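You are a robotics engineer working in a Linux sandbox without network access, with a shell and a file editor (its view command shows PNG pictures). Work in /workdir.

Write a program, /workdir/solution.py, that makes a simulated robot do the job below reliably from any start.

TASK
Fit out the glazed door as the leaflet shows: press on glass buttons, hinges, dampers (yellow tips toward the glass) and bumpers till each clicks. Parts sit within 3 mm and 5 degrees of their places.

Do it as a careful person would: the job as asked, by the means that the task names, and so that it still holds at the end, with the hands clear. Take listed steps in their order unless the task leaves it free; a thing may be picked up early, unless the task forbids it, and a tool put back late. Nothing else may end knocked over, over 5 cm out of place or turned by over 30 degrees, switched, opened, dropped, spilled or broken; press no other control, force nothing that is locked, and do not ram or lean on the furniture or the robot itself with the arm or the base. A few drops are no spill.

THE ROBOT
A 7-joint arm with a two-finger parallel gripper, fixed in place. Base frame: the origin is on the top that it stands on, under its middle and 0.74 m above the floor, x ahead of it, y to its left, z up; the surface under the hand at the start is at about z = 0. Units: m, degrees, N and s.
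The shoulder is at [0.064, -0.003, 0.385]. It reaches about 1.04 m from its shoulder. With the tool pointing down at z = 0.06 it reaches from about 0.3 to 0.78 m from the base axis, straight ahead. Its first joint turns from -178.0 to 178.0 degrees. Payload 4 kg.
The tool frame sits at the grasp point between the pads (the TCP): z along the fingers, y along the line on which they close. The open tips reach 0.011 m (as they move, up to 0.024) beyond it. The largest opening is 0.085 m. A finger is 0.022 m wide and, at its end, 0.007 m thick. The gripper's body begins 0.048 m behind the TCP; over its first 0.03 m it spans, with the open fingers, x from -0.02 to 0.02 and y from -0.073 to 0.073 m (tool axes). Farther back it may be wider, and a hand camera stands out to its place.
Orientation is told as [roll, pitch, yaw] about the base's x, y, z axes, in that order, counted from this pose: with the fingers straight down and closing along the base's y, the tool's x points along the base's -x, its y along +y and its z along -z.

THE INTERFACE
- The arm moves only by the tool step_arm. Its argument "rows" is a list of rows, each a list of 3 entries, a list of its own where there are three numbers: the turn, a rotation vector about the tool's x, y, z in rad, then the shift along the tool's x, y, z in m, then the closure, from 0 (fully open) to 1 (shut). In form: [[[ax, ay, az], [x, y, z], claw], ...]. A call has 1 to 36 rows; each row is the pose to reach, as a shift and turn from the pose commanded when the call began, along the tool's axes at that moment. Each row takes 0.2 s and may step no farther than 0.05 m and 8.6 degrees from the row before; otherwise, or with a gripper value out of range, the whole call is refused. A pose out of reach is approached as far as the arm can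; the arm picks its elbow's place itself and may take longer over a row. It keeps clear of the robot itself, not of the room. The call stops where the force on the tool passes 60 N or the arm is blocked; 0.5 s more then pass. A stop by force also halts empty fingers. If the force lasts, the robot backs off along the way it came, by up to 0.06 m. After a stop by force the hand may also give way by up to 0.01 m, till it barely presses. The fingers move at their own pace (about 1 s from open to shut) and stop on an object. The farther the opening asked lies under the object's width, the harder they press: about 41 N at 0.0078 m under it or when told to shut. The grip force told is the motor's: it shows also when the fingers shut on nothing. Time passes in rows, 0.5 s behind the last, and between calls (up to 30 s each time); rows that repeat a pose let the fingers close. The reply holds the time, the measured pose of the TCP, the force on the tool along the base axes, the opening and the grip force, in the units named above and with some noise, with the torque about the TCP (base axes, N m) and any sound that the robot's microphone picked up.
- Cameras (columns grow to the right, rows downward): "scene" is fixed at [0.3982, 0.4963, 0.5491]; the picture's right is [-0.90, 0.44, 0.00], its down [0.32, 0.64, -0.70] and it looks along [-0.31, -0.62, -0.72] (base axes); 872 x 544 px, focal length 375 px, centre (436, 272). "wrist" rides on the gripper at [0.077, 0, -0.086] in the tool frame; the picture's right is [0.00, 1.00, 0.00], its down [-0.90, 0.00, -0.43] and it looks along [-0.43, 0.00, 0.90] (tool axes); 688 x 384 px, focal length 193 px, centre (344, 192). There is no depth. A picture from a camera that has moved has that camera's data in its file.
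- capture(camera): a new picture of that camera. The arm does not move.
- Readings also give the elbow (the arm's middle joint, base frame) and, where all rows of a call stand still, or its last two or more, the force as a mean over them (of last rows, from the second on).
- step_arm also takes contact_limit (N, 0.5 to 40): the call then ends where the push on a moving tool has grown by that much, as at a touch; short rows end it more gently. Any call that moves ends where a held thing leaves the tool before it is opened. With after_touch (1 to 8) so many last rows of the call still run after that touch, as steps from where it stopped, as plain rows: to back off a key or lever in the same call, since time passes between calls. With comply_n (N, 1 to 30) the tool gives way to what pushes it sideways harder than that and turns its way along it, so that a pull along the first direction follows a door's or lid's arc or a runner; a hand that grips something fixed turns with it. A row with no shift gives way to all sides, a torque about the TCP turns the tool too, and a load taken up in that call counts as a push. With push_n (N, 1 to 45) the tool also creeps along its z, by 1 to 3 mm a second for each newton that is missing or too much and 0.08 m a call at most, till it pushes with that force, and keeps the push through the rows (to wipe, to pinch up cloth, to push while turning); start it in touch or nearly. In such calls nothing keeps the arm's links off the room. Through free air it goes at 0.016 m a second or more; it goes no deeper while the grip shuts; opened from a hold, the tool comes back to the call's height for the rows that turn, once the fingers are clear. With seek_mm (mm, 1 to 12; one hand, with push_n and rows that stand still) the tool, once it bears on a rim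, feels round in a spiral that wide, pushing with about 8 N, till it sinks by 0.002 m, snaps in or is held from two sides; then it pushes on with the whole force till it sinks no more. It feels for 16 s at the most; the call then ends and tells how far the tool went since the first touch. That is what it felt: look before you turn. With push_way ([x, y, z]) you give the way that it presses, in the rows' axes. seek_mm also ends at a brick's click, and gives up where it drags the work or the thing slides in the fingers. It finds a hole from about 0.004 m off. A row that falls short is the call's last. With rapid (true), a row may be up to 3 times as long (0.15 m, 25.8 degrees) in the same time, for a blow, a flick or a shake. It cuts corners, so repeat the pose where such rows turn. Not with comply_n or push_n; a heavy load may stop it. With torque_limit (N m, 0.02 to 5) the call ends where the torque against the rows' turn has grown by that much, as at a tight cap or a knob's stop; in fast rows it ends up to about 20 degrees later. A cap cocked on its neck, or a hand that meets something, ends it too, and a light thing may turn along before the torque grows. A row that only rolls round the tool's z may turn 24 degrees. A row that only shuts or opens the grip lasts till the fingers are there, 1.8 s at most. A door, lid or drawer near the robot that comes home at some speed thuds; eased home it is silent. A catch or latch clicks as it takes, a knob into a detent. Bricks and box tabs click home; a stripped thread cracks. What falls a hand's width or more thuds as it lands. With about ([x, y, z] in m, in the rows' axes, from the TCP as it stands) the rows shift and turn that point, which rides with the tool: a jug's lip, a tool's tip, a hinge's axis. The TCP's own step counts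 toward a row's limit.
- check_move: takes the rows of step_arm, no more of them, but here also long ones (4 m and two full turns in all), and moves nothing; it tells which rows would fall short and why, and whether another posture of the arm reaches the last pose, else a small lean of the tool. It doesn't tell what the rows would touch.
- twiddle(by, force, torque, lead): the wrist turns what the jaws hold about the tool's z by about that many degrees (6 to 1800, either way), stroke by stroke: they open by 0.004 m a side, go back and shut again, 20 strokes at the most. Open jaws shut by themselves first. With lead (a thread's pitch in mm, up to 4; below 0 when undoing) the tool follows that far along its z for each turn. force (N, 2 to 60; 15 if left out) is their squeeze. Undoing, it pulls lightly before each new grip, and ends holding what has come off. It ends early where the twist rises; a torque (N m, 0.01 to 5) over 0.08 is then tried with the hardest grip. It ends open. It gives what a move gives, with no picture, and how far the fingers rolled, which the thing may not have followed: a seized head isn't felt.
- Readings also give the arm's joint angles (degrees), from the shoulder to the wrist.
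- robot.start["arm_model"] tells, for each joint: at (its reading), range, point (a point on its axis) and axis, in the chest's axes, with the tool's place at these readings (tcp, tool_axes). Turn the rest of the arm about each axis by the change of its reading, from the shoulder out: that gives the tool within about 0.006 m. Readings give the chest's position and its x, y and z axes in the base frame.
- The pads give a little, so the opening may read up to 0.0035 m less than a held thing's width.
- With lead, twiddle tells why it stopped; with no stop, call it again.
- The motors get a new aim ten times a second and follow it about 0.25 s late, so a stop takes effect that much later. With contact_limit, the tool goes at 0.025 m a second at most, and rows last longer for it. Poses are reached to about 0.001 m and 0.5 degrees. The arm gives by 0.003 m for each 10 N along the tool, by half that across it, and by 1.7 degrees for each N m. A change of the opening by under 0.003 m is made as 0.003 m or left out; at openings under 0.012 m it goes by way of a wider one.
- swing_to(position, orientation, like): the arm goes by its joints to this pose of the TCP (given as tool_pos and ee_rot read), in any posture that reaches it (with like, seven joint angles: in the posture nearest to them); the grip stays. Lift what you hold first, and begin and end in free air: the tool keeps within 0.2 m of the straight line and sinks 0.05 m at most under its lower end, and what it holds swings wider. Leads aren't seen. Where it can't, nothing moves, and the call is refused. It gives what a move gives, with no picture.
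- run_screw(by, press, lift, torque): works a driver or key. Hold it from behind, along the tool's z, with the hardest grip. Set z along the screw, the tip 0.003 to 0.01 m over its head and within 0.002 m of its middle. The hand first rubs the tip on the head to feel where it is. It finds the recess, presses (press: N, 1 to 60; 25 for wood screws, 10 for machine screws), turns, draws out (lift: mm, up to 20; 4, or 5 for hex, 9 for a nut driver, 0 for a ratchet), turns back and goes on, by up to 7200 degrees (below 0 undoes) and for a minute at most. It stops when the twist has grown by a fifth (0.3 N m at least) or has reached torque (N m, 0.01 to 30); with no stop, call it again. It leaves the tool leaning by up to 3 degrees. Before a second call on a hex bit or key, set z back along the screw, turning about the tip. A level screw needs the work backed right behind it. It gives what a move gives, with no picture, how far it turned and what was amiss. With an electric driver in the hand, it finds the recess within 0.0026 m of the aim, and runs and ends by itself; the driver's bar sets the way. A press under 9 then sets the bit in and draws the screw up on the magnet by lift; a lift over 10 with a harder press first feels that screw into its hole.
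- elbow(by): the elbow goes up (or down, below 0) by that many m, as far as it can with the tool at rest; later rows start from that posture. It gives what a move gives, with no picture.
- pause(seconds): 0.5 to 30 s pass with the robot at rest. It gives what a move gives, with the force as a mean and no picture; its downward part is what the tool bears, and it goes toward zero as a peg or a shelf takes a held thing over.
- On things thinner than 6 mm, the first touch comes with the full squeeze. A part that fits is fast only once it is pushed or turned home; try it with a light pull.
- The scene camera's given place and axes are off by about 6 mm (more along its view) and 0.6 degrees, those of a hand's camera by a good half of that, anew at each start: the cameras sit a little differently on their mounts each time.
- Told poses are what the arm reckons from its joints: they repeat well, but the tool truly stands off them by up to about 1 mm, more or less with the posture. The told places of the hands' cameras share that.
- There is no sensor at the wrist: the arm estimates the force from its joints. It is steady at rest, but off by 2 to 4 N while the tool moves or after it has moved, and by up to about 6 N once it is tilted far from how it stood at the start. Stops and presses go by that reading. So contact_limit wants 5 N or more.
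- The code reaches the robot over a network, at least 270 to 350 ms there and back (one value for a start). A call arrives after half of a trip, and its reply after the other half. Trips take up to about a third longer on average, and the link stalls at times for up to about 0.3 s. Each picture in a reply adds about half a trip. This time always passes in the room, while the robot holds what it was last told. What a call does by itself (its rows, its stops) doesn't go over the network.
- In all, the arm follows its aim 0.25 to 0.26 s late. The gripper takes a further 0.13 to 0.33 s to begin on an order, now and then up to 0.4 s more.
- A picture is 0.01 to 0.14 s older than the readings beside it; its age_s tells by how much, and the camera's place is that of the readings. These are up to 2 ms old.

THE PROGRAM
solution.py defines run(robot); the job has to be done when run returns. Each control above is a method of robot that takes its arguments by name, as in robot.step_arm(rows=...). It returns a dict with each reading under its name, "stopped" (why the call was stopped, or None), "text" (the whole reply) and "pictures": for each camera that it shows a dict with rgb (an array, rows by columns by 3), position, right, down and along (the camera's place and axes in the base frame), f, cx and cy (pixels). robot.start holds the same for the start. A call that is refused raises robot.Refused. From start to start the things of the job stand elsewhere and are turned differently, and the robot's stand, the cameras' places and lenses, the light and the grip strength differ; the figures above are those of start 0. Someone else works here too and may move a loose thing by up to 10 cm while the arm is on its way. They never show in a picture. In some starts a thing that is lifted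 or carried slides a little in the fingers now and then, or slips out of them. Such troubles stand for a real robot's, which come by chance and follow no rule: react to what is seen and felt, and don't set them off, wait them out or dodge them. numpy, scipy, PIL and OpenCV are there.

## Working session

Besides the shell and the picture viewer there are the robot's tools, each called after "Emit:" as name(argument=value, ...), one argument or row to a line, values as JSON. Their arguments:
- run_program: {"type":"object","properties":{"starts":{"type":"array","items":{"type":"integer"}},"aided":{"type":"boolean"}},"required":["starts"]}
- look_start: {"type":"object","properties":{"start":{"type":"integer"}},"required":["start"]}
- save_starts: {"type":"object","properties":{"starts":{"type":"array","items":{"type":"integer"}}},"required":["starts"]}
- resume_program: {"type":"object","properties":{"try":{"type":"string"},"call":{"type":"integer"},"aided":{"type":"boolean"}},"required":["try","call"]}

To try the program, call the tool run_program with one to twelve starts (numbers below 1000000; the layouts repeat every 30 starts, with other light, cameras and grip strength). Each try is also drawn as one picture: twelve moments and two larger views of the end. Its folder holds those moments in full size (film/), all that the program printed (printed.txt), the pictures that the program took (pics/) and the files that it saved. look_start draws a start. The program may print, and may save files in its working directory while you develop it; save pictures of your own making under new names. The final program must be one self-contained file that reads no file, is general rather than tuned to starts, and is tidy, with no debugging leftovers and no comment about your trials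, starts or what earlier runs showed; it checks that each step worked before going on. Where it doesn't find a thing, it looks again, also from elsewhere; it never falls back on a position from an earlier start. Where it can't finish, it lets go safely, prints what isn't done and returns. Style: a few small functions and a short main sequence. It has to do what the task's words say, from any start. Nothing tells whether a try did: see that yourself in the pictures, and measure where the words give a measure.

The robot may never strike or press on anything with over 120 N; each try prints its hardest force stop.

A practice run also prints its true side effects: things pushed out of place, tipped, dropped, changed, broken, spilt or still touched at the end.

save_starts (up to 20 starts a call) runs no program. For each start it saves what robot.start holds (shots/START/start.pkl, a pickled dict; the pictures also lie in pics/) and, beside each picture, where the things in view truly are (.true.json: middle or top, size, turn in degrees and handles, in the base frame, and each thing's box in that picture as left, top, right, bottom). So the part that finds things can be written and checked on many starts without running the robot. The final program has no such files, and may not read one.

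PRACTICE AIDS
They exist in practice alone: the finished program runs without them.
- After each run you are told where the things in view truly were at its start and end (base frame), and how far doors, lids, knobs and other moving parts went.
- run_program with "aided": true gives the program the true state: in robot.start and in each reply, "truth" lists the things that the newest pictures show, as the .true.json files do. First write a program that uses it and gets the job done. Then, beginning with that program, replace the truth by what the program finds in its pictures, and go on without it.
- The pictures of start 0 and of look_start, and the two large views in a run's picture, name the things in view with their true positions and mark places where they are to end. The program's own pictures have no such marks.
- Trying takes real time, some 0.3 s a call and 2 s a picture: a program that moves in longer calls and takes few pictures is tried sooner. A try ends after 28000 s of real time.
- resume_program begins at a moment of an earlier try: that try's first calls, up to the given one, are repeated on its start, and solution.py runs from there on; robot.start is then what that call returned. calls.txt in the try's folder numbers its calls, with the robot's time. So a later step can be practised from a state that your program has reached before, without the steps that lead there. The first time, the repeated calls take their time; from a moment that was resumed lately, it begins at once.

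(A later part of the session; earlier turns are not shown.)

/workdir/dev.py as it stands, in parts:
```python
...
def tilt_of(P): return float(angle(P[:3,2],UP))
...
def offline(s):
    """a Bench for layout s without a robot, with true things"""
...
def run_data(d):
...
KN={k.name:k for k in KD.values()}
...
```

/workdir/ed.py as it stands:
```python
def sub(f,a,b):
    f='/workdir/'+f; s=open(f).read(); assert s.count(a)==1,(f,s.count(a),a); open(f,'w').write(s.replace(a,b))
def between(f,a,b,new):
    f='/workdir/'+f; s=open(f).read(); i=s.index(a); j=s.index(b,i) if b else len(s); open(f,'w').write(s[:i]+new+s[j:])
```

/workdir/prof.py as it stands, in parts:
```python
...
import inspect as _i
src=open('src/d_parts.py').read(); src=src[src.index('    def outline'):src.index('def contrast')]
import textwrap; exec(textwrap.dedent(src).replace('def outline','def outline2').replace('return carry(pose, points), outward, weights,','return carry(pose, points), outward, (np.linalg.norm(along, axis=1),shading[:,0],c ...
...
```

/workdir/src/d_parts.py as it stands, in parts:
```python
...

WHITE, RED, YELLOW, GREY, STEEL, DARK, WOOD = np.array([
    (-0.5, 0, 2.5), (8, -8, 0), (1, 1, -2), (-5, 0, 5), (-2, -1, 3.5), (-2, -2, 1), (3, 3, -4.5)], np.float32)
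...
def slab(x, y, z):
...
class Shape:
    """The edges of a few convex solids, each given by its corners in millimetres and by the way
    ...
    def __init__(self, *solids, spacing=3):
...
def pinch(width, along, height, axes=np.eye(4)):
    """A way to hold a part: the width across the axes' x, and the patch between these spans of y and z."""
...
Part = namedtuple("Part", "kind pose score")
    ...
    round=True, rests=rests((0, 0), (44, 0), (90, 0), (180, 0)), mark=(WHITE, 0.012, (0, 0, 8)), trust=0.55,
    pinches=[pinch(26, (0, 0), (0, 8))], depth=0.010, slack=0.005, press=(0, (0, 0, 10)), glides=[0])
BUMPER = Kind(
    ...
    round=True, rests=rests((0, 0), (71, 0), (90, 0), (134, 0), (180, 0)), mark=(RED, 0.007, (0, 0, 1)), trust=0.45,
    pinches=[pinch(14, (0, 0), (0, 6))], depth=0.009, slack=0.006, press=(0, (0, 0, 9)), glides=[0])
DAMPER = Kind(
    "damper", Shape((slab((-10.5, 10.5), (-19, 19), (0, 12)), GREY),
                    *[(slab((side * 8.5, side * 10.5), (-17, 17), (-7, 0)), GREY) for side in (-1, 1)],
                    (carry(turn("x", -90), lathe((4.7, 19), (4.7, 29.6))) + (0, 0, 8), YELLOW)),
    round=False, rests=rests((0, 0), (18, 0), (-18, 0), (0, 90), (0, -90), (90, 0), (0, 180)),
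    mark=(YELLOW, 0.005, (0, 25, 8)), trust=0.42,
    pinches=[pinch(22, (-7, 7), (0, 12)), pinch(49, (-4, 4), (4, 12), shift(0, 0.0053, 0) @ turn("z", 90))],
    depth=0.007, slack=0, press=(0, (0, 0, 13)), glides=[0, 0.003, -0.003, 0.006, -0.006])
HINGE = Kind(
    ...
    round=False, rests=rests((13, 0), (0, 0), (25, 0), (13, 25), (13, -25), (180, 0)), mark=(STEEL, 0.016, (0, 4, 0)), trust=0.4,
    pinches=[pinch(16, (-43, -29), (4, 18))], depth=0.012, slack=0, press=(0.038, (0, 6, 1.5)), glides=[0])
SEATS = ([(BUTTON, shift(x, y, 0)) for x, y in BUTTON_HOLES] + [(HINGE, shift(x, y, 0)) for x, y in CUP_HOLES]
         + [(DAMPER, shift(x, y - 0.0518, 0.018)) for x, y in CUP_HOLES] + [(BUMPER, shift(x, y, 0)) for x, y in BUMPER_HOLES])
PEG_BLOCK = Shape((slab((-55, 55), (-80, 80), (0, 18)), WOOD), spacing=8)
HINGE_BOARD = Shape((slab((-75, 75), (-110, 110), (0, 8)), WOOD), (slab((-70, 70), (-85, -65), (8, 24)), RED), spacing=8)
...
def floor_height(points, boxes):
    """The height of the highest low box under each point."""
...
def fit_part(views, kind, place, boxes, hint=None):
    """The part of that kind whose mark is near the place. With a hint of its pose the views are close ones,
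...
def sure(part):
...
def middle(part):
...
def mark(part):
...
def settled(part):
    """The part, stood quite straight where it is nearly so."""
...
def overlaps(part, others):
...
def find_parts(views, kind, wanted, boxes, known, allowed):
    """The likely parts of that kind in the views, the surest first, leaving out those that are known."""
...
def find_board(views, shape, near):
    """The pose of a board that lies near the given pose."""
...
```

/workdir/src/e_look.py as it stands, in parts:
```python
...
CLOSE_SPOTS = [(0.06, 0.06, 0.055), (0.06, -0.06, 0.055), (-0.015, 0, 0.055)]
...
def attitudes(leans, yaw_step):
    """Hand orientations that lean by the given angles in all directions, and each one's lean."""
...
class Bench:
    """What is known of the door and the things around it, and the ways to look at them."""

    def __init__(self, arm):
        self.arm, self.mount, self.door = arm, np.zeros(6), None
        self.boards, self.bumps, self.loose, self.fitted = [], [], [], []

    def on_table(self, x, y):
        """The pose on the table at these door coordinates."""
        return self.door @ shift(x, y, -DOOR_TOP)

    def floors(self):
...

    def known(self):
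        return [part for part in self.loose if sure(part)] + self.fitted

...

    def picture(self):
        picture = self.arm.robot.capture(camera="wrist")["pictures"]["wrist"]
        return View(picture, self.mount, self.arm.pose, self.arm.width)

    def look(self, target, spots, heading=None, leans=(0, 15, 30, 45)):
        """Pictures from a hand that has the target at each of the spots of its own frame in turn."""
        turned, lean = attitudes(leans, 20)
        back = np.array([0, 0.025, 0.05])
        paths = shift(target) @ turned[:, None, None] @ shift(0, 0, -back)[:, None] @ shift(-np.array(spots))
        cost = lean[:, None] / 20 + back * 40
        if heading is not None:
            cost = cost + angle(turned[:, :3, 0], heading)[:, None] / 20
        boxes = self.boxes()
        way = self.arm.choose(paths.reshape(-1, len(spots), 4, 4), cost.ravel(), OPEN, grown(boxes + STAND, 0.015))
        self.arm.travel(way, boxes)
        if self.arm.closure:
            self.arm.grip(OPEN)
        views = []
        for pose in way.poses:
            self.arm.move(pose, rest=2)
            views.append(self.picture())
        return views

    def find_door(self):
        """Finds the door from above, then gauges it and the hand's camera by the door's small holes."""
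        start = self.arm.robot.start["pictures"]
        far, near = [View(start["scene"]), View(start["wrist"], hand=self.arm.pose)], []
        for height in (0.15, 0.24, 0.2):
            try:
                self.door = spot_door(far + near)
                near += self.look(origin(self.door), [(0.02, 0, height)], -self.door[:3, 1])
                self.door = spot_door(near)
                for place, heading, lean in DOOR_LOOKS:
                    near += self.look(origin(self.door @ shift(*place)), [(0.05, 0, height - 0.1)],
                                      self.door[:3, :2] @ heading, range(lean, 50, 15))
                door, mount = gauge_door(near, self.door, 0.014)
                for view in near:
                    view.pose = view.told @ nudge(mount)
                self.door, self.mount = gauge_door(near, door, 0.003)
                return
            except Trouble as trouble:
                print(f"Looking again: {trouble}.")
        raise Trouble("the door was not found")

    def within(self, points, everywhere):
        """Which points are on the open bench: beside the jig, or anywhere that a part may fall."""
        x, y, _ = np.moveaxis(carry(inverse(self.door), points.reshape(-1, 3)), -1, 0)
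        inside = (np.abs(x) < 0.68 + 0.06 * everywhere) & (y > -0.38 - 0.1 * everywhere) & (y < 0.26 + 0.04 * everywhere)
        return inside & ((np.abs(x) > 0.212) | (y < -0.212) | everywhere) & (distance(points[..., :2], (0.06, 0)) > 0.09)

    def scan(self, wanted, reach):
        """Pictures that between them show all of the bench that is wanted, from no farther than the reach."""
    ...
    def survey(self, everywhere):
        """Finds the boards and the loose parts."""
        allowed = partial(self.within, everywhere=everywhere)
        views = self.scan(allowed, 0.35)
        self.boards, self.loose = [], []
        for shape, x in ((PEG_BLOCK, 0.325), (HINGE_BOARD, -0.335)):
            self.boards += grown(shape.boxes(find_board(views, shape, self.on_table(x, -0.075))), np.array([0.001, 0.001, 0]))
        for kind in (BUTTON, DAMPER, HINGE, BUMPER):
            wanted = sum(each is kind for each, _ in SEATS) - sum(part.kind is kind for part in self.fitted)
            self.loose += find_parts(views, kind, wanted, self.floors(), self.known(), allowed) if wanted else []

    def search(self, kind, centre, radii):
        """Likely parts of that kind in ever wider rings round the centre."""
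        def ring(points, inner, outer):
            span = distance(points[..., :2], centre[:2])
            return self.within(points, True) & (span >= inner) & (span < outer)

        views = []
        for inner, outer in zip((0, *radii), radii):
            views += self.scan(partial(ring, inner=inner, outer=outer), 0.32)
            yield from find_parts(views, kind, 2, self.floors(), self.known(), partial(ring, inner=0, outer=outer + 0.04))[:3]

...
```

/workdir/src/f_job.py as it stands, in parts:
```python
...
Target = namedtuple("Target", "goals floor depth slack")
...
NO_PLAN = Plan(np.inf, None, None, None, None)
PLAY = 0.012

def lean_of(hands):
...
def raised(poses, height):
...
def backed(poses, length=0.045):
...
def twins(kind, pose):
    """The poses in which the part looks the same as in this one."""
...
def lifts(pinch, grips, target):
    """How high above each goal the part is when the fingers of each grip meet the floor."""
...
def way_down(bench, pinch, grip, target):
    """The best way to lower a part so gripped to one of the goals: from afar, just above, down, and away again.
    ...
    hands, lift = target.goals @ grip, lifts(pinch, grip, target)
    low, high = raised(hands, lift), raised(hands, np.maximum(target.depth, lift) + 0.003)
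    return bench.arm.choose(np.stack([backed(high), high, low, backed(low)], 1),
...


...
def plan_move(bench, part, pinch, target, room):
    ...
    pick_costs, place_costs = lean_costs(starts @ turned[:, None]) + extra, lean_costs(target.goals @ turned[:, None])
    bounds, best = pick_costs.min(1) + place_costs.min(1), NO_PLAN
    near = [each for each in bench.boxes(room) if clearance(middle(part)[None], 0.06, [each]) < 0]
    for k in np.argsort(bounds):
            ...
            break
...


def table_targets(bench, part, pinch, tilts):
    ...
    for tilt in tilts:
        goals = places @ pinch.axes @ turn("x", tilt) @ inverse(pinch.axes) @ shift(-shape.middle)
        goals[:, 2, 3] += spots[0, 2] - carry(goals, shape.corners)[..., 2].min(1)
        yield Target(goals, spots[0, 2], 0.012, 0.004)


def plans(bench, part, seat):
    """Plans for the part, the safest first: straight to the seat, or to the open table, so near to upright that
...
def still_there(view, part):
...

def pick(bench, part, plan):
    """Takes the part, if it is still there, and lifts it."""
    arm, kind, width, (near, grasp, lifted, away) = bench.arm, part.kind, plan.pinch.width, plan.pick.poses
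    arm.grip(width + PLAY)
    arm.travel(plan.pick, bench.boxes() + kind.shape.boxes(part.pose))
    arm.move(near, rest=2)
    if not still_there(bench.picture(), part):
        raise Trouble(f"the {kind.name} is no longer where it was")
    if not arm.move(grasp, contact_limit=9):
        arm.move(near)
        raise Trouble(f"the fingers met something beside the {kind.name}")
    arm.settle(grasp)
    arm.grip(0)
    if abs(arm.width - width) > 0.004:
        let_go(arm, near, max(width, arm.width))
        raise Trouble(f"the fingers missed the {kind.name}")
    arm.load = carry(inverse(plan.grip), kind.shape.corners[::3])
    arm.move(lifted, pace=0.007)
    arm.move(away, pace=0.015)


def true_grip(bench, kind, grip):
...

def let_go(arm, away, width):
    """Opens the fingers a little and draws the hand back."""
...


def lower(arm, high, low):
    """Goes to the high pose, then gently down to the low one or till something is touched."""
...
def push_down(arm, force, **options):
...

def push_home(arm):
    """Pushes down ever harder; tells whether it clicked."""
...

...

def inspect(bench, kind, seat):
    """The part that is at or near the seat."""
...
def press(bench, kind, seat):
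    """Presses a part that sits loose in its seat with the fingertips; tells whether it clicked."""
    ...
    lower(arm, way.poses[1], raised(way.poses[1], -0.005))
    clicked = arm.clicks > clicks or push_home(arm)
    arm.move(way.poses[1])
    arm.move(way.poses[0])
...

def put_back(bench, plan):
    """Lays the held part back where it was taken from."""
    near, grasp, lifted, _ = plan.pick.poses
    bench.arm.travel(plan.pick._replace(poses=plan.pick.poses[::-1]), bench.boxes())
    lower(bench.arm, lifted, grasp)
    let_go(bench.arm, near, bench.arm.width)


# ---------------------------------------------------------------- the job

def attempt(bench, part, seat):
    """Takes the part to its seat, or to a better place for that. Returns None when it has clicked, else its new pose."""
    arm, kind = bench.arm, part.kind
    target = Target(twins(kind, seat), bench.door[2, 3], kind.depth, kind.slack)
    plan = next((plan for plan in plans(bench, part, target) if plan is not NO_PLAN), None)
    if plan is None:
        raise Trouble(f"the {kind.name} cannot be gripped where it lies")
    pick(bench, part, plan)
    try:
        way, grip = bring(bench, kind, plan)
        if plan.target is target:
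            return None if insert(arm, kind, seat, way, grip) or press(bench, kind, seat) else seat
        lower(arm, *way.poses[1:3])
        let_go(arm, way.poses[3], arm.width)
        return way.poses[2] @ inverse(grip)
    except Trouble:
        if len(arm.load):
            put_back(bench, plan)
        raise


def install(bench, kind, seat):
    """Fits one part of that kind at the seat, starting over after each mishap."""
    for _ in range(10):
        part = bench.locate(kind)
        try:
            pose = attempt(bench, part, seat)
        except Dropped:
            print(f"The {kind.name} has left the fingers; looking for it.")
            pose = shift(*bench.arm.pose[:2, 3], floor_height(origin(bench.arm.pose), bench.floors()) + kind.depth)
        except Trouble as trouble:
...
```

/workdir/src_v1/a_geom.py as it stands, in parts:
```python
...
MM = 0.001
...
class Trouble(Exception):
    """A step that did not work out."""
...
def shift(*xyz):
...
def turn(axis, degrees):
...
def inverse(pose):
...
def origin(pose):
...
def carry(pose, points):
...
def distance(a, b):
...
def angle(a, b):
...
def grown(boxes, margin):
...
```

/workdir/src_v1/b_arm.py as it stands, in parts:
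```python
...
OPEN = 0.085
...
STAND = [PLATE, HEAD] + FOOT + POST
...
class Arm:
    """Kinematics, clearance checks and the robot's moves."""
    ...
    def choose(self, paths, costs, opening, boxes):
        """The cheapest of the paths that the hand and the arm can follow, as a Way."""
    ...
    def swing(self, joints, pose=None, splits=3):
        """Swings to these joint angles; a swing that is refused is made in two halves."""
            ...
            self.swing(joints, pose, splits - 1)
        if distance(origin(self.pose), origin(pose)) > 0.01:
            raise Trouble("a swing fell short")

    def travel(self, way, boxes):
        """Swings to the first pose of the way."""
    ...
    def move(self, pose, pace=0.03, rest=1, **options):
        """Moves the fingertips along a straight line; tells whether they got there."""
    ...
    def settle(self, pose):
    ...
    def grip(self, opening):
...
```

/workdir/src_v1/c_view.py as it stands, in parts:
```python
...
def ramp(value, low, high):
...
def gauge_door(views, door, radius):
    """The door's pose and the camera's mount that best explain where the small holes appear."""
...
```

```bash
cd /workdir && python - <<'E'
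from ed import *
f='src/d_parts.py'
sub(f,"pinches=[pinch(26, (0, 0), (0, 8))], depth","pinches=[pinch(26, (0, 0), (0, 8)), pinch(20, (0, 0), (-2, 2), turn(\"y\", 90))],\n    depth")
sub(f,"pinches=[pinch(14, (0, 0), (0, 6))], depth","pinches=[pinch(14, (0, 0), (0, 6)), pinch(18, (0, 0), (-2.5, 2.5), turn(\"y\", 90))],\n    depth")
sub(f,"press=(0, (0, 0, 10)), glides=[0])","press=(0, (0, 0, 10)), glides=(0, 0))")
sub(f,"press=(0, (0, 0, 9)), glides=[0])","press=(0, (0, 0, 9)), glides=(0, 0))")
sub(f,"(0, 6, 1.5)), glides=[0])","(0, 6, 1.5)), glides=(0, 0))")
sub(f,"glides=[0, 0.003, -0.003, 0.006, -0.006])","glides=(0, 0.003, -0.003, 0.006, -0.006))")
sub(f,"PEG_BLOCK = ","DOOR = Shape((slab((-190, 190), (-140, 140), (-19, 0)), GREEN), spacing=4)\nPEG_BLOCK = ")
between(f,"WHITE, RED,","FREE,",'''WHITE, RED, YELLOW, GREY, STEEL, DARK, WOOD, GREEN = np.array([
    (-0.5, 0, 2.5), (8, -8, 0), (1, 1, -2), (-5, 0, 5), (-2, -1, 3.5), (-2, -2, 1), (3, 3, -4.5), (-6, 6, 0)], np.float32)
''')
f='src/b_arm.py'
sub(f,'''        if distance(origin(self.pose), origin(pose)) > 0.01:
            raise''','''        if splits and "left the tool" in str(self.reply["stopped"]):
            self.swing(joints, pose, splits - 1)
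        if distance(origin(self.pose), origin(pose)) > 0.01:
            raise''')
f='src/e_look.py'
between(f,"    def __init__(self, arm):","    def on_table",'''    def __init__(self, arm):
        self.arm, self.mount, self.door, self.lookout, self.skew = arm, np.zeros(6), None, None, None
        self.boards, self.loose, self.done, self.bad_grasps = [], [], [], []

''')
between(f,"    def known(self):","    def picture",'''    def fitted(self):
        return [Part(kind, self.door @ seat, 1) for kind, seat in self.done]

    def known(self):
        return [part for part in self.loose if sure(part)] + self.fitted()

    def boxes(self, room=0):
        """All that is in the way, with so much room kept beside the jig and the boards."""
        parts = [each for part in self.known() for each in part.kind.shape.boxes(part.pose)]
        return grown(self.floors(), np.array([room, room, 0])) + grown(parts, 0.001)

''')
between(f,"    def look(self","    def find_door",'''    def plan_look(self, target, spots, heading=None, leans=(0, 15, 30, 45)):
        """A way for the hand to have the target at each of the spots of its own frame in turn."""
        turned, lean = attitudes(leans, 20)
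        back = np.array([0, 0.025, 0.05])
        paths = shift(target) @ turned[:, None, None] @ shift(0, 0, -back)[:, None] @ shift(-np.array(spots))
        cost = lean[:, None] / 20 + back * 40
        if heading is not None:
            cost = cost + angle(turned[:, :3, 0], heading)[:, None] / 20
        return self.arm.choose(paths.reshape(-1, len(spots), 4, 4), cost.ravel(), OPEN, grown(self.boxes() + STAND, 0.015))

    def pictures(self, way):
        self.arm.travel(way, self.boxes())
        if self.arm.closure:
            self.arm.grip(OPEN)
        views = []
        for pose in way.poses:
            self.arm.move(pose, rest=2)
            views.append(self.picture())
        return views

    def look(self, *aim):
        return self.pictures(self.plan_look(*aim))

''')
sub(f,'''                self.door, self.mount = gauge_door(near, door, 0.003)
''','''                self.door, self.mount = gauge_door(near, door, 0.003)
                self.lookout = self.plan_look(origin(self.door), [(0.02, 0, 0.15)], -self.door[:3, 1])
                self.skew = inverse(find_board(self.pictures(self.lookout), DOOR, self.door)) @ self.door
''')
sub(f,'''    def within(self''','''    def follow_door(self):
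        """Keeps track of the door, which may shift under a push, by its outline from one and the same viewpoint."""
        self.door = find_board(self.pictures(self.lookout), DOOR, self.door) @ self.skew

    def within(self''')
sub(f,"sum(part.kind is kind for part in self.fitted)","sum(each is kind for each, _ in self.done)")
between(f,"    def search(self",None,'''    def search(self, kind, centre):
        """Likely parts of that kind in ever wider rings round the centre."""
        def ring(points, inner, outer):
            span = distance(points[..., :2], centre[:2])
            return self.within(points, True) & (span >= inner) & (span < outer)

        views = []
        for inner, outer in ((0, 0.13), (0.13, 0.26)):
            views += self.scan(partial(ring, inner=inner, outer=outer), 0.32)
            yield from find_parts(views, kind, 1, self.floors(), self.known(), partial(ring, inner=0, outer=outer + 0.04))[:2]

    def guesses(self, kind):
        """Where to look for a part: where one was last seen, round about there, and at last anywhere."""
        for part in [part for part in self.loose if part.kind is kind][:4]:
            yield part
            if sure(part):
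                yield from self.search(kind, middle(part))
        self.survey(True)
        yield from [part for part in self.loose if part.kind is kind][:4]

    def examine(self, guess):
        """The part at or near the guess, as seen from close by; the guess leaves the list of loose parts."""
        try:
            views = self.look(middle(guess), CLOSE_SPOTS)
        except Trouble:
            return guess._replace(score=0)
        self.loose = [part for part in self.loose if part is not guess]
        found = find_parts(views, guess.kind, 1, self.floors(), self.known(),
                           lambda place: distance(place[:2], middle(guess)[:2]) < 0.06)
        guess = next(filter(sure, found), guess)
        return fit_part(views, guess.kind, mark(guess), self.floors(), guess.pose)

    def locate(self, kind):
        """A loose part of that kind: the first that is plainly one, else the likeliest."""
        seen = []
        for guess in self.guesses(kind):
            if sure(guess) or not overlaps(guess, seen + self.known()):
                part = self.examine(guess)
                seen += [] if overlaps(part, self.fitted()) else [part]
                if any(map(sure, seen)):
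                    break
        best = max(seen, key=lambda part: part.score, default=None)
        if best is None or best.score < 0.7 * kind.trust:
            raise Trouble(f"no {kind.name} was found")
        self.loose = [part for part in self.loose if not overlaps(part, [best])]
        return settled(best)
''')
f='src/f_job.py'
sub(f,"PLAY = 0.012","PLAY = 0.011")
sub(f,'''    bounds, best = pick_costs.min(1)''','''    for bad in bench.bad_grasps:
        likeness = np.abs((starts @ turned[:, None] * bad)[..., :3, :3].sum(-2)).min(-1)
        pick_costs[likeness > np.cos(np.radians(12))] = np.inf
    bounds, best = pick_costs.min(1)''')
sub(f,"raised(hands, np.maximum(target.depth, lift) + 0.003)","raised(hands, np.maximum(target.depth, lift) + 0.005)")
sub(f,"goals = places @ pinch.axes @ turn(\"x\", tilt) @ inverse(pinch.axes) @ shift(-shape.middle)","goals = places @ turn(\"x\", tilt) @ inverse(pinch.axes) @ shift(origin(pinch.axes) - shape.middle)")
sub(f,"yield Target(goals, spots[0, 2], 0.012, 0.004)","yield Target(goals, spots[0, 2], 0.012, 0.007)")
between(f,"def pick(bench","def let_go",'''def pick(bench, part, plan):
    """Takes the part, if it is still there, and lifts it."""
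    arm, kind, width, (near, grasp, lifted, away) = bench.arm, part.kind, plan.pinch.width, plan.pick.poses
    arm.grip(width + PLAY)
    arm.travel(plan.pick, bench.boxes() + kind.shape.boxes(part.pose))
    arm.move(near, rest=2)
    if not still_there(bench.picture(), part):
        raise Trouble(f"the {kind.name} is no longer where it was")
    if arm.move(grasp, contact_limit=9):
        arm.settle(grasp)
        arm.grip(0)
    if not width - 0.0035 < arm.width < width + 0.002:
        let_go(arm, near, width)
        bench.bad_grasps.append(grasp)
        raise Trouble(f"the fingers did not get hold of the {kind.name}")
    arm.load = carry(inverse(plan.grip), kind.shape.corners[::3])
    arm.move(lifted, pace=0.007)
    arm.move(away, pace=0.015)


''')
between(f,"def push_home(","def inspect(",'''def push_home(arm, forces):
    """Pushes down ever harder; tells whether it clicked."""
    clicks = arm.clicks
    for force in forces:
        if arm.clicks == clicks:
            push_down(arm, force)
    return arm.clicks > clicks


def insert(arm, kind, seat, way, grip):
    """Lowers the held part into its seat, feeling for it where it bears on the rim, pushes it and lets it go.
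    Tells whether it clicked."""
    def on_rim():
        return (arm.pose @ inverse(grip))[2, 3] - seat[2, 3] > kind.depth - 0.0025 and arm.clicks == clicks

    clicks, (far, high, low, _) = arm.clicks, way.poses
    for count, glide in enumerate(kind.glides):
        lower(arm, *shift(seat[:3, 1] * glide) @ np.array([high, low]))
        for options in ({}, {"seek_mm": 5 if count else 2.5}):
            if on_rim():
                push_down(arm, 14, **options)
        if arm.clicks > clicks or not on_rim() and (push_home(arm, (22, 32)) or kind is not DAMPER):
            let_go(arm, raised(backed(arm.pose), 0.003), arm.width)
            return arm.clicks > clicks
        arm.move(raised(arm.pose, kind.depth + 0.005))
    arm.move(far)
    raise Trouble(f"the {kind.name} did not go in")


''')
sub(f,"or push_home(arm)\n","or push_home(arm, (22, 32, 42))\n")
between(f,"def put_back(",None,'''def put_back(bench, plan):
    """Lays the held part down where it was taken from or, failing that, right below."""
    arm = bench.arm
    try:
        arm.travel(plan.pick._replace(poses=plan.pick.poses[::-1]), bench.boxes())
        lower(arm, plan.pick.poses[2], plan.pick.poses[1])
    except Dropped:
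        raise
    except Trouble:
        arm.move(raised(arm.pose, -arm.pose[2, 3]), pace=0.005, contact_limit=6)
    let_go(arm, raised(backed(arm.pose), 0.003), arm.width)


# ---------------------------------------------------------------- the job

def deliver(bench, kind, plan, seat):
    """Carries the held part to the plan's target. Returns None when it has clicked at the seat, else its new pose."""
    arm, way = bench.arm, way_down(bench, plan.pinch, plan.grip, plan.target)
    arm.travel(way, bench.boxes())
    if plan.target.floor < bench.door[2, 3]:
        lower(arm, *way.poses[1:3])
        let_go(arm, way.poses[3], arm.width)
        return way.poses[2] @ inverse(plan.grip)
    if insert(arm, kind, bench.door @ seat, way, plan.grip):
        return None
    bench.follow_door()
    return None if press(bench, kind, bench.door @ seat) else bench.door @ seat


def attempt(bench, part, seat):
    """Takes the part to its seat, or to a better place for that; tells whether it has clicked at the seat."""
    arm, kind, pose = bench.arm, part.kind, part.pose
    target = Target(twins(kind, bench.door @ seat), bench.door[2, 3], kind.depth, kind.slack)
    plan = next((plan for plan in plans(bench, part, target) if plan is not NO_PLAN), None)
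    if plan is None:
        bench.loose.append(part)
        bench.bad_grasps.clear()
        raise Trouble(f"the {kind.name} cannot be gripped where it lies")
    try:
        try:
            pick(bench, part, plan)
            bench.bad_grasps.clear()
            pose = deliver(bench, kind, plan, seat)
        finally:
            if len(arm.load):
                put_back(bench, plan)
    except Dropped:
        arm.grip(0.02)
        pose = shift(*arm.pose[:2, 3], floor_height(origin(arm.pose), bench.floors()) + 0.01) @ shift(-kind.shape.middle)
        raise
    finally:
        if pose is not None:
            bench.loose.insert(0, Part(kind, pose, 1))
    return pose is None


def install(bench, kind, seat):
    """Fits one part of that kind at the seat, starting over after each mishap."""
    for _ in range(12):
        try:
            if attempt(bench, bench.locate(kind), seat):
                bench.done.append((kind, seat))
                return bench.follow_door()
        except Trouble as trouble:
            print(f"Trying again with a {kind.name}: {trouble}.")
    raise Trouble(f"a {kind.name} could not be fitted")


def run(robot):
    bench = Bench(Arm(robot))
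    try:
        bench.find_door()
        bench.survey(False)
        for kind, seat in SEATS:
            install(bench, kind, seat)
    except Trouble as trouble:
        print(f"Stopped: {trouble}. Not fitted: {', '.join(kind.name for kind, _ in SEATS[len(bench.done):])}.")
''')
E
cat > plantest.py <<'E'
from dev import *
# replans the recorded close looks
for d in sys.argv[1:]:
    D=run_data(d); sv=[e for e in D['ev'] if e['what']=='survey'][0]
    b=offline(int(d.split('start')[1])); b.door=D['door']; b.boards=sv['boards']
    for e in D['ev']:
        if e['what']!='seen': continue
        k=KN[e['kind']]; part=settled(Part(k,e['pose'],1)); tl=tilt_of(part.pose)
        if tl<30: continue
        seat=b.door@[s for kk,s in SEATS if kk is k][0]; T=Target(twins(k,seat),b.door[2,3],k.depth,k.slack); t0=time.time()
        p=next((p for p in plans(b,part,T) if p is not NO_PLAN),None); line=f"{d[-2:]} {e['t']:.0f} {k.name} {middle(part)} tilt {tl:.0f} {time.time()-t0:.0f}s "
        if p:
            x,_,z=(carry(inverse(p.grip),p.pinch.patch)/MM).T; cover=(ramp(np.abs(x), 11.5, 9) * ramp(z, 0.5, -1.5)).mean()
            line+=f"-> {'seat' if p.target is T else 'table %.0f'%tilt_of(p.target.goals[0])} w {p.pinch.width:.3f} cost {p.cost:.1f} leans {lean_of(p.pick.poses[1]):.0f} {lean_of(p.target.goals[0]@p.grip):.0f} cover {cover:.2f} lift {lifts(p.pinch,p.grip,p.target).min()*1e3:.1f}"
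        print(line,flush=True)
E
export OMP_NUM_THREADS=1; (python plantest.py 026_start2 026_start3 025_start9 > o1.txt 2>&1 &); time python plantest.py 026_start7 026_start8 > o2.txt 2>&1; sleep 20; head -30 o1.txt; cat o2.txt
```

```text
t2 518 bumper [ 0.354 -0.277  0.007] tilt 90 1s -> seat w 0.014 cost 5.3 leans 15 75 cover 0.87 lift 2.5
t2 670 bumper [0.603 0.04  0.007] tilt 90 2s -> seat w 0.014 cost 5.7 leans 15 75 cover 0.87 lift 2.5
t2 794 damper [ 0.642 -0.26   0.01 ] tilt 180 2s -> table 60 w 0.022 cost 7.8 leans 50 70 cover 0.51 lift 0.0
t2 1013 glass button [0.138 0.285 0.009] tilt 44 3s -> seat w 0.026 cost 3.6 leans 16 55 cover 0.85 lift 1.6
t2 1073 glass button [0.129 0.279 0.009] tilt 44 2s -> seat w 0.026 cost 2.3 leans 44 0 cover 0.94 lift 1.5
t2 1138 glass button [0.262 0.151 0.044] tilt 180 2s -> table 60 w 0.026 cost 7.6 leans 70 50 cover 0.80 lift 3.2
t2 1208 glass button [0.213 0.03  0.02 ] tilt 43 45s -> seat w 0.026 cost 5.3 leans 25 65 cover 0.68 lift 0.1
t2 1292 glass button [ 0.475 -0.312  0.01 ] tilt 180 4s -> table 75 w 0.026 cost 4.9 leans 65 40 cover 0.83 lift 0.3
t3 478 bumper [ 0.141 -0.665  0.007] tilt 90 7s -> table 20 w 0.014 cost 3.8 leans 10 60 cover 1.00 lift 0.2
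t3 538 bumper [ 0.186 -0.005  0.009] tilt 180 12s -> table 90 w 0.014 cost 6.5 leans 40 50 cover 0.60 lift 6.5
t3 837 glass button [0.429 0.081 0.01 ] tilt 180 3s -> table 75 w 0.026 cost 4.7 leans 65 40 cover 0.89 lift 0.7
t9 784 bumper [ 0.163 -0.491  0.006] tilt 90 1s -> seat w 0.014 cost 6.6 leans 15 75 cover 0.69 lift 1.6
t9 829 bumper [ 0.241 -0.455  0.026] tilt 180 1s -> table 60 w 0.014 cost 7.5 leans 75 45 cover 0.87 lift 5.7
t9 848 bumper [ 0.255 -0.424  0.024] tilt 71 3s -> seat w 0.014 cost 4.1 leans 11 60 cover 0.91 lift 2.3
t9 919 bumper [ 0.323 -0.353  0.006] tilt 90 2s -> seat w 0.014 cost 7.9 leans 15 75 cover 0.47 lift 0.8
t9 1040 bumper [0.479 0.068 0.04 ] tilt 71 3s -> seat w 0.014 cost 4.1 leans 11 60 cover 0.91 lift 2.3
t9 1087 bumper [0.386 0.096 0.032] tilt 71 29s -> seat w 0.014 cost 5.7 leans 55 25 cover 0.42 lift 5.2
t9 1099 bumper [ 0.505 -0.065  0.034] tilt 72 4s -> seat w 0.014 cost 6.3 leans 15 75 cover 0.83 lift 1.8
t9 1114 bumper [0.384 0.174 0.006] tilt 90 6s -> table 90 w 0.018 cost 3.2 leans 20 20 cover 0.94 lift 0.0
t9 1174 bumper [ 0.337 -0.039  0.041] tilt 71 3s -> seat w 0.014 cost 6.8 leans 4 75 cover 0.90 lift 1.9
t9 1184 bumper [ 0.339 -0.04   0.041] tilt 90 8s -> table 20 w 0.014 cost 5.8 leans 5 65 cover 1.00 lift 0.1
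t9 1195 bumper [ 0.289 -0.485  0.015] tilt 71 2s -> seat w 0.014 cost 4.7 leans 64 10 cover 0.60 lift 3.0
t9 1216 bumper [ 0.256 -0.485  0.015] tilt 71 2s -> seat w 0.014 cost 4.6 leans 64 10 cover 0.60 lift 3.0
t7 368 hinge [0.291 0.359 0.022] tilt 180 3s -> table 60 w 0.016 cost 7.4 leans 45 75 cover 0.51 lift 0.0
t7 546 bumper [ 0.283 -0.464  0.006] tilt 90 1s -> seat w 0.014 cost 6.5 leans 15 75 cover 0.89 lift 3.2
t7 647 bumper [ 0.409 -0.024  0.04 ] tilt 71 3s -> seat w 0.014 cost 4.2 leans 11 60 cover 0.91 lift 2.3
t7 662 bumper [ 0.069 -0.236  0.006] tilt 91 1s -> seat w 0.014 cost 6.7 leans 66 25 cover 0.58 lift 5.8
t7 723 bumper [0.416 0.158 0.039] tilt 71 3s -> seat w 0.014 cost 4.4 leans 61 10 cover 0.80 lift 3.4
t7 819 bumper [0.243 0.107 0.038] tilt 77 2s -> seat w 0.014 cost 5.6 leans 67 10 cover 0.80 lift 3.8
t7 1038 glass button [ 0.239 -0.11   0.043] tilt 180 1s -> table 60 w 0.026 cost 6.5 leans 75 45 cover 0.80 lift 1.4
t8 320 bumper [ 0.649 -0.229  0.006] tilt 90 1s -> seat w 0.014 cost 7.3 leans 15 75 cover 0.73 lift 3.1
t8 380 bumper [0.133 0.379 0.014] tilt 71 2s -> seat w 0.014 cost 5.3 leans 16 55 cover 0.76 lift 3.6
t8 442 bumper [ 0.505 -0.031  0.04 ] tilt 71 3s -> seat w 0.014 cost 4.1 leans 17 60 cover 0.86 lift 2.0
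t8 494 bumper [0.316 0.061 0.041] tilt 90 17s -> table 90 w 0.018 cost 2.3 leans 35 20 cover 1.00 lift 0.0
t8 505 bumper [ 0.42  -0.219  0.006] tilt 90 1s -> seat w 0.014 cost 7.3 leans 15 75 cover 0.73 lift 3.1
t8 604 damper [0.483 0.184 0.044] tilt 180 8s -> table 90 w 0.022 cost 6.3 leans 25 65 cover 0.58 lift 0.0
t8 786 glass button [0.427 0.123 0.043] tilt 44 3s -> seat w 0.026 cost 2.1 leans 39 5 cover 0.89 lift 1.9
t8 834 glass button [0.125 0.2   0.012] tilt 90 2s -> seat w 0.026 cost 7.6 leans 20 70 cover 0.90 lift 1.8
t8 894 glass button [ 0.357 -0.066  0.027] tilt 90 8s -> table 90 w 0.020 cost 2.0 leans 10 5 cover 0.97 lift 0.0
t8 954 glass button [0.15  0.189 0.012] tilt 90 67s -> table 40 w 0.026 cost 5.3 leans 18 60 cover 1.00 lift 0.0
t8 1024 glass button [ 0.43  -0.338  0.012] tilt 90 2s -> seat w 0.026 cost 4.3 leans 35 55 cover 0.79 lift 2.2
real	2m11.301s
user	2m4.733s
sys	0m5.107s
```

```bash
cd /workdir && ls && wc -l src/*.py debug.py && cat b.sh build.sh && cat debug.py
```

```text
__pycache__
b.sh
ba.py
build.sh
cal1.npy
cal17.npy
cand
cands.py
collect.py
collect2.py
crop.py
debug.py
dev.py
e1.py
ed.py
evalfit.py
evalsv.py
evalsv2.py
exp.py
fits.pkl
lib0.py
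m.py
m2.py
mont.py
o1.txt
o2.txt
pics
plantest.py
probe.py
prof.pkl
prof.py
runs
sc.py
sc2.py
sc3.py
shapeopt.py
shots
show.py
solution.py
src
src_v1
start0
t.py
t2.py
v
vis0.py
  107 src/a_geom.py
  224 src/b_arm.py
  160 src/c_view.py
  355 src/d_parts.py
  176 src/e_look.py
  309 src/f_job.py
  112 debug.py
 1443 total
# usage: sh b.sh "<skip list>" maxsurveys "<drop dict>"
printf '\n_SKIP=%s\n_MAXSV=%s\n_DROP=%s\n' "${1:-[]}" "${2:-4}" "${3:-dict()}" | cat debug.py - > /tmp/dbg.py; sh build.sh /tmp/dbg.py; python -m py_compile solution.py
cd /workdir; cat src/*.py $1 > solution.py; python -m pyflakes solution.py 2>/dev/null | head; python -c "import ast;ast.parse(open('/workdir/solution.py').read())"


# ================================================================ practice only
import pickle,time
np.set_printoptions(precision=3,suppress=True,linewidth=220)
_T0=time.time(); _S={'pics':[],'ev':[],'truth':{},'tag':''}
_N={'glass button':'glass button','bumper':'door bumper','hinge':'cup hinge','damper':'clip-on damper'}
_log=open('log.txt','w')
def _say(*a):
    print(f"[{_S['arm'].reply['time_s']:.0f} c{_S['calls']} r{time.time()-_T0:.0f}]",*a,file=_log,flush=True)
def _rel(a,b):
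    d=inverse(a)@b; return np.r_[origin(d)*1e3,np.degrees(Rotation.from_matrix(d[:3,:3]).as_rotvec())].round(1)
def _true(kind,c):
    T=[t for t in _S.get('last',[]) if t['name']==_N[kind.name]]
    if not T: return ''
    t=min(T,key=lambda t:distance(t['centre'],c)); return f"err {((c-t['centre'])*1e3).round(1)} true tilt {t.get('tilt')} yaw {t['yaw']}"
def _wrap(owner,name,after=None,before=None):
    f=getattr(owner,name) if owner else globals()[name]
    def g(*a,**k):
        old=_S['tag']; _S['tag']=name; n=len(_S['pics'])
        if before: before(*a,**k)
        try: r=f(*a,**k)
        except Trouble as e:
            if not hasattr(e,'said'): e.said=1; _say('  !',name,e)
            raise
        finally: _S['tag']=old
        if after: after(r,*a,**k)
        return r
    setattr(owner,name,g) if owner else globals().__setitem__(name,g)
def _ev(what,kind,pose,n,**k): _S['ev'].append(dict(what=what,kind=kind.name,pose=pose,pics=list(range(len(_S['pics'])-n,len(_S['pics']))),t=_S['arm'].reply['time_s'],**k))
class _Spy:
    def __init__(s,r): s.r=r; s.start=r.start; s.Refused=r.Refused
    def __getattr__(s,n):
        def f(**k):
            try: r=getattr(s.r,n)(**k)
            except s.r.Refused as e:
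                _S['calls']+=1; _say('  refused',n,str(e)[:40],_S['arm'].joints.round(),np.round(k.get('like',0))); raise
            _S['calls']+=1
            if n=='capture':
                p=dict(r['pictures'][k['camera']]); p['rgb']=cv2.imencode('.jpg',p['rgb'],[cv2.IMWRITE_JPEG_QUALITY,97,cv2.IMWRITE_JPEG_SAMPLING_FACTOR,cv2.IMWRITE_JPEG_SAMPLING_FACTOR_444])[1]
                _S['pics'].append(dict(tag=_S['tag'],pic=p,hand=_S['arm'].pose,width=_S['arm'].width,truth=r.get('truth'),t=_S['arm'].reply['time_s'])); _S['last']=r.get('truth') or []
            if (r.get('heard') or r.get('stopped') and _S['tag']!='lower') and 'push_n' not in k: _say('   ',n,'heard',r.get('heard'),'stopped',str(r.get('stopped'))[:90],'w',r.get('grip_width'))
            return r
        return f
_tilt=lambda P:round(float(angle(P[:3,2],UP)))
_wrap(Bench,'find_door',lambda r,b:_say('door',origin(b.door),round(bearing(b.door[:3,0]),2),b.mount))
_brief=lambda L:[(p.kind.name[-6:],*(middle(p)[:2]*1e3).round().astype(int).tolist(),round(float(p.score),2)) for p in L]
_wrap(Bench,'survey',lambda r,b,e:(_say('survey',_brief([p for p in b.loose if p.score>p.kind.trust*.9])),_S['ev'].append(dict(what='survey',boards=b.boards,loose=[(p.kind.name,p.pose,p.score) for p in b.loose],t=b.arm.reply['time_s']))))
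_wrap(Bench,'scan',lambda r,b,w,reach:(_S['ev'].append(dict(what='scan',pics=list(range(len(_S['pics'])-len(r),len(_S['pics']))),t=b.arm.reply['time_s'],fitted=[(p.kind.name,p.pose) for p in b.fitted])),reach<.34 and _say('  scan',len(r))))
_wrap(Bench,'locate')
_fp=fit_part
def fit_part(views,kind,place,boxes,hint=None):
    p=_fp(views,kind,place,boxes,hint)
    if hint is not None: _say('seen',kind.name,middle(p),'tilt',_tilt(p.pose),'score',round(p.score,2),_true(kind,middle(p))); _ev('seen',kind,p.pose,len(views),place=place,hint=hint,boxes=boxes)
    return p
def _plan(r,b,part,pinch,target,room):
    _S['kind']=part.kind
    _S['ev'].append(dict(what='plan',kind=part.kind.name,pose=part.pose,target=tuple(target),boxes=b.boxes(),joints=b.arm.joints,ok=r.grip is not None))
    if r.grip is not None or target.floor>.02: _say('  plan','seat' if target.floor>.02 else f'table tilt {_tilt(target.goals[0])} w {pinch.width}',round(r.cost,1),'room',room,*(() if r.grip is None else ('leans',round(lean_of(r.pick.poses[1])),round(lean_of(target.goals[0]@r.grip)),'grip',(origin(r.grip)*1e3).round(1))))
_wrap(None,'plan_move',_plan)
def _near(r,v,p):
    _ev('near',p.kind,p.pose,1)
    if not r: _say('  near',r,evidence([v],p.kind.shape,p.pose,np.zeros((1,3)),1.2),_true(p.kind,middle(p)))
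_wrap(None,'still_there',_near)
_wrap(None,'pick')
def _inh(r,b,kind,grip):
    _S['held']=inverse(r); _ev('held',kind,b.arm.pose@inverse(grip),1,new=b.arm.pose@inverse(r)); _say('  held w',b.arm.width,'top',round(_S['top'],3),'' if r is grip else _rel(inverse(grip),inverse(r)),_true(kind,carry(b.arm.pose@inverse(r),kind.shape.middle[None])[0]),'my tilt',_tilt(b.arm.pose@inverse(r)))
_wrap(None,'true_grip',_inh)
def _br(r,b,kind,plan): _S['goal']=r[0].poses[2]@_S['held']; _S['goal'][2,3]=plan.target.goals[0,2,3]
_wrap(None,'bring',_br,lambda *a:_S.update(top=0))
def _pd(r,arm,force,**k):
    q=arm.reply; _say('  push',force,k or '','F',q['force'][2],'w',q['grip_width'],str(q['stopped'])[17:45],q.get('heard') or '',_rel(_S['goal'],arm.pose@_S['held']) if len(arm.load) else arm.pose[2,3].round(4))
_wrap(None,'push_down',_pd)
_wrap(None,'lower',lambda r,arm,h,l:_say('  lowered',_rel(_S['goal'],arm.pose@_S['held']) if len(arm.load) else '',str(arm.reply['stopped'])[:30]))
_wrap(None,'inspect',lambda r,b,kind,seat:(_ev('inspect',kind,r.pose,3,seat=seat),_say('  inspect',round(r.score,2),_rel(seat,r.pose),_true(kind,carry(seat,kind.shape.middle[None])[0]))))
for _n in('press','insert','put_back','attempt'): _wrap(None,_n)
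_wrap(None,'install',lambda r,b,kind,seat:_say('DONE',kind.name))
_inst=install
def install(bench,kind,seat):
    if kind.name in _SKIP: return
    _S['drops']=_DROP.get(kind.name,0)
    try: _inst(bench,kind,seat)
    except Trouble as e:
        if not(_SKIP or _DROP): raise
        _say('GAVE UP',e)
_sv=Bench.survey
def _svy(b,e):
    _S['sv']=_S.get('sv',0)+1
    if _S['sv']>_MAXSV: raise Trouble('survey budget')
    _sv(b,e)
Bench.survey=_svy
_rng=np.random.default_rng(int(time.time()))
_route=Arm.route
def _rt(arm,goal,boxes):
    c=_route(arm,goal,boxes)
    if len(arm.load):
        P=np.vstack([arm.joints,c]); S=np.concatenate([np.linspace(a,b,9) for a,b in zip(P,P[1:])]); _S['top']=origin(arm.hands(S))[:,2].max()
        if _S.get('drops') and _S['tag']=='bring':
            _S['drops']-=1; k=int(_rng.uniform(.15,.9)*len(S))
            for j in c[:k//9]: arm.swing(j)
            arm.swing(S[k]); arm.load=NOTHING; _say('  TEST DROP at',origin(arm.pose)); arm.grip(arm.width+.006); arm.stay(3); raise Dropped('test drop')
    return c
Arm.route=_rt
_init=Bench.__init__
def _binit(s,arm): _init(s,arm); _S['arm']=arm; _S['bench']=s
Bench.__init__=_binit
_run=run
def run(robot):
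    _S['calls']=0
    try: _run(_Spy(robot))
    finally:
        b=_S['bench']; pickle.dump(dict(pics=_S['pics'],ev=_S['ev'],door=b.door,mount=b.mount),open('data.pkl','wb')); print('fitted',len(b.fitted),'clicks',b.arm.clicks,'real',round(time.time()-_T0))
```

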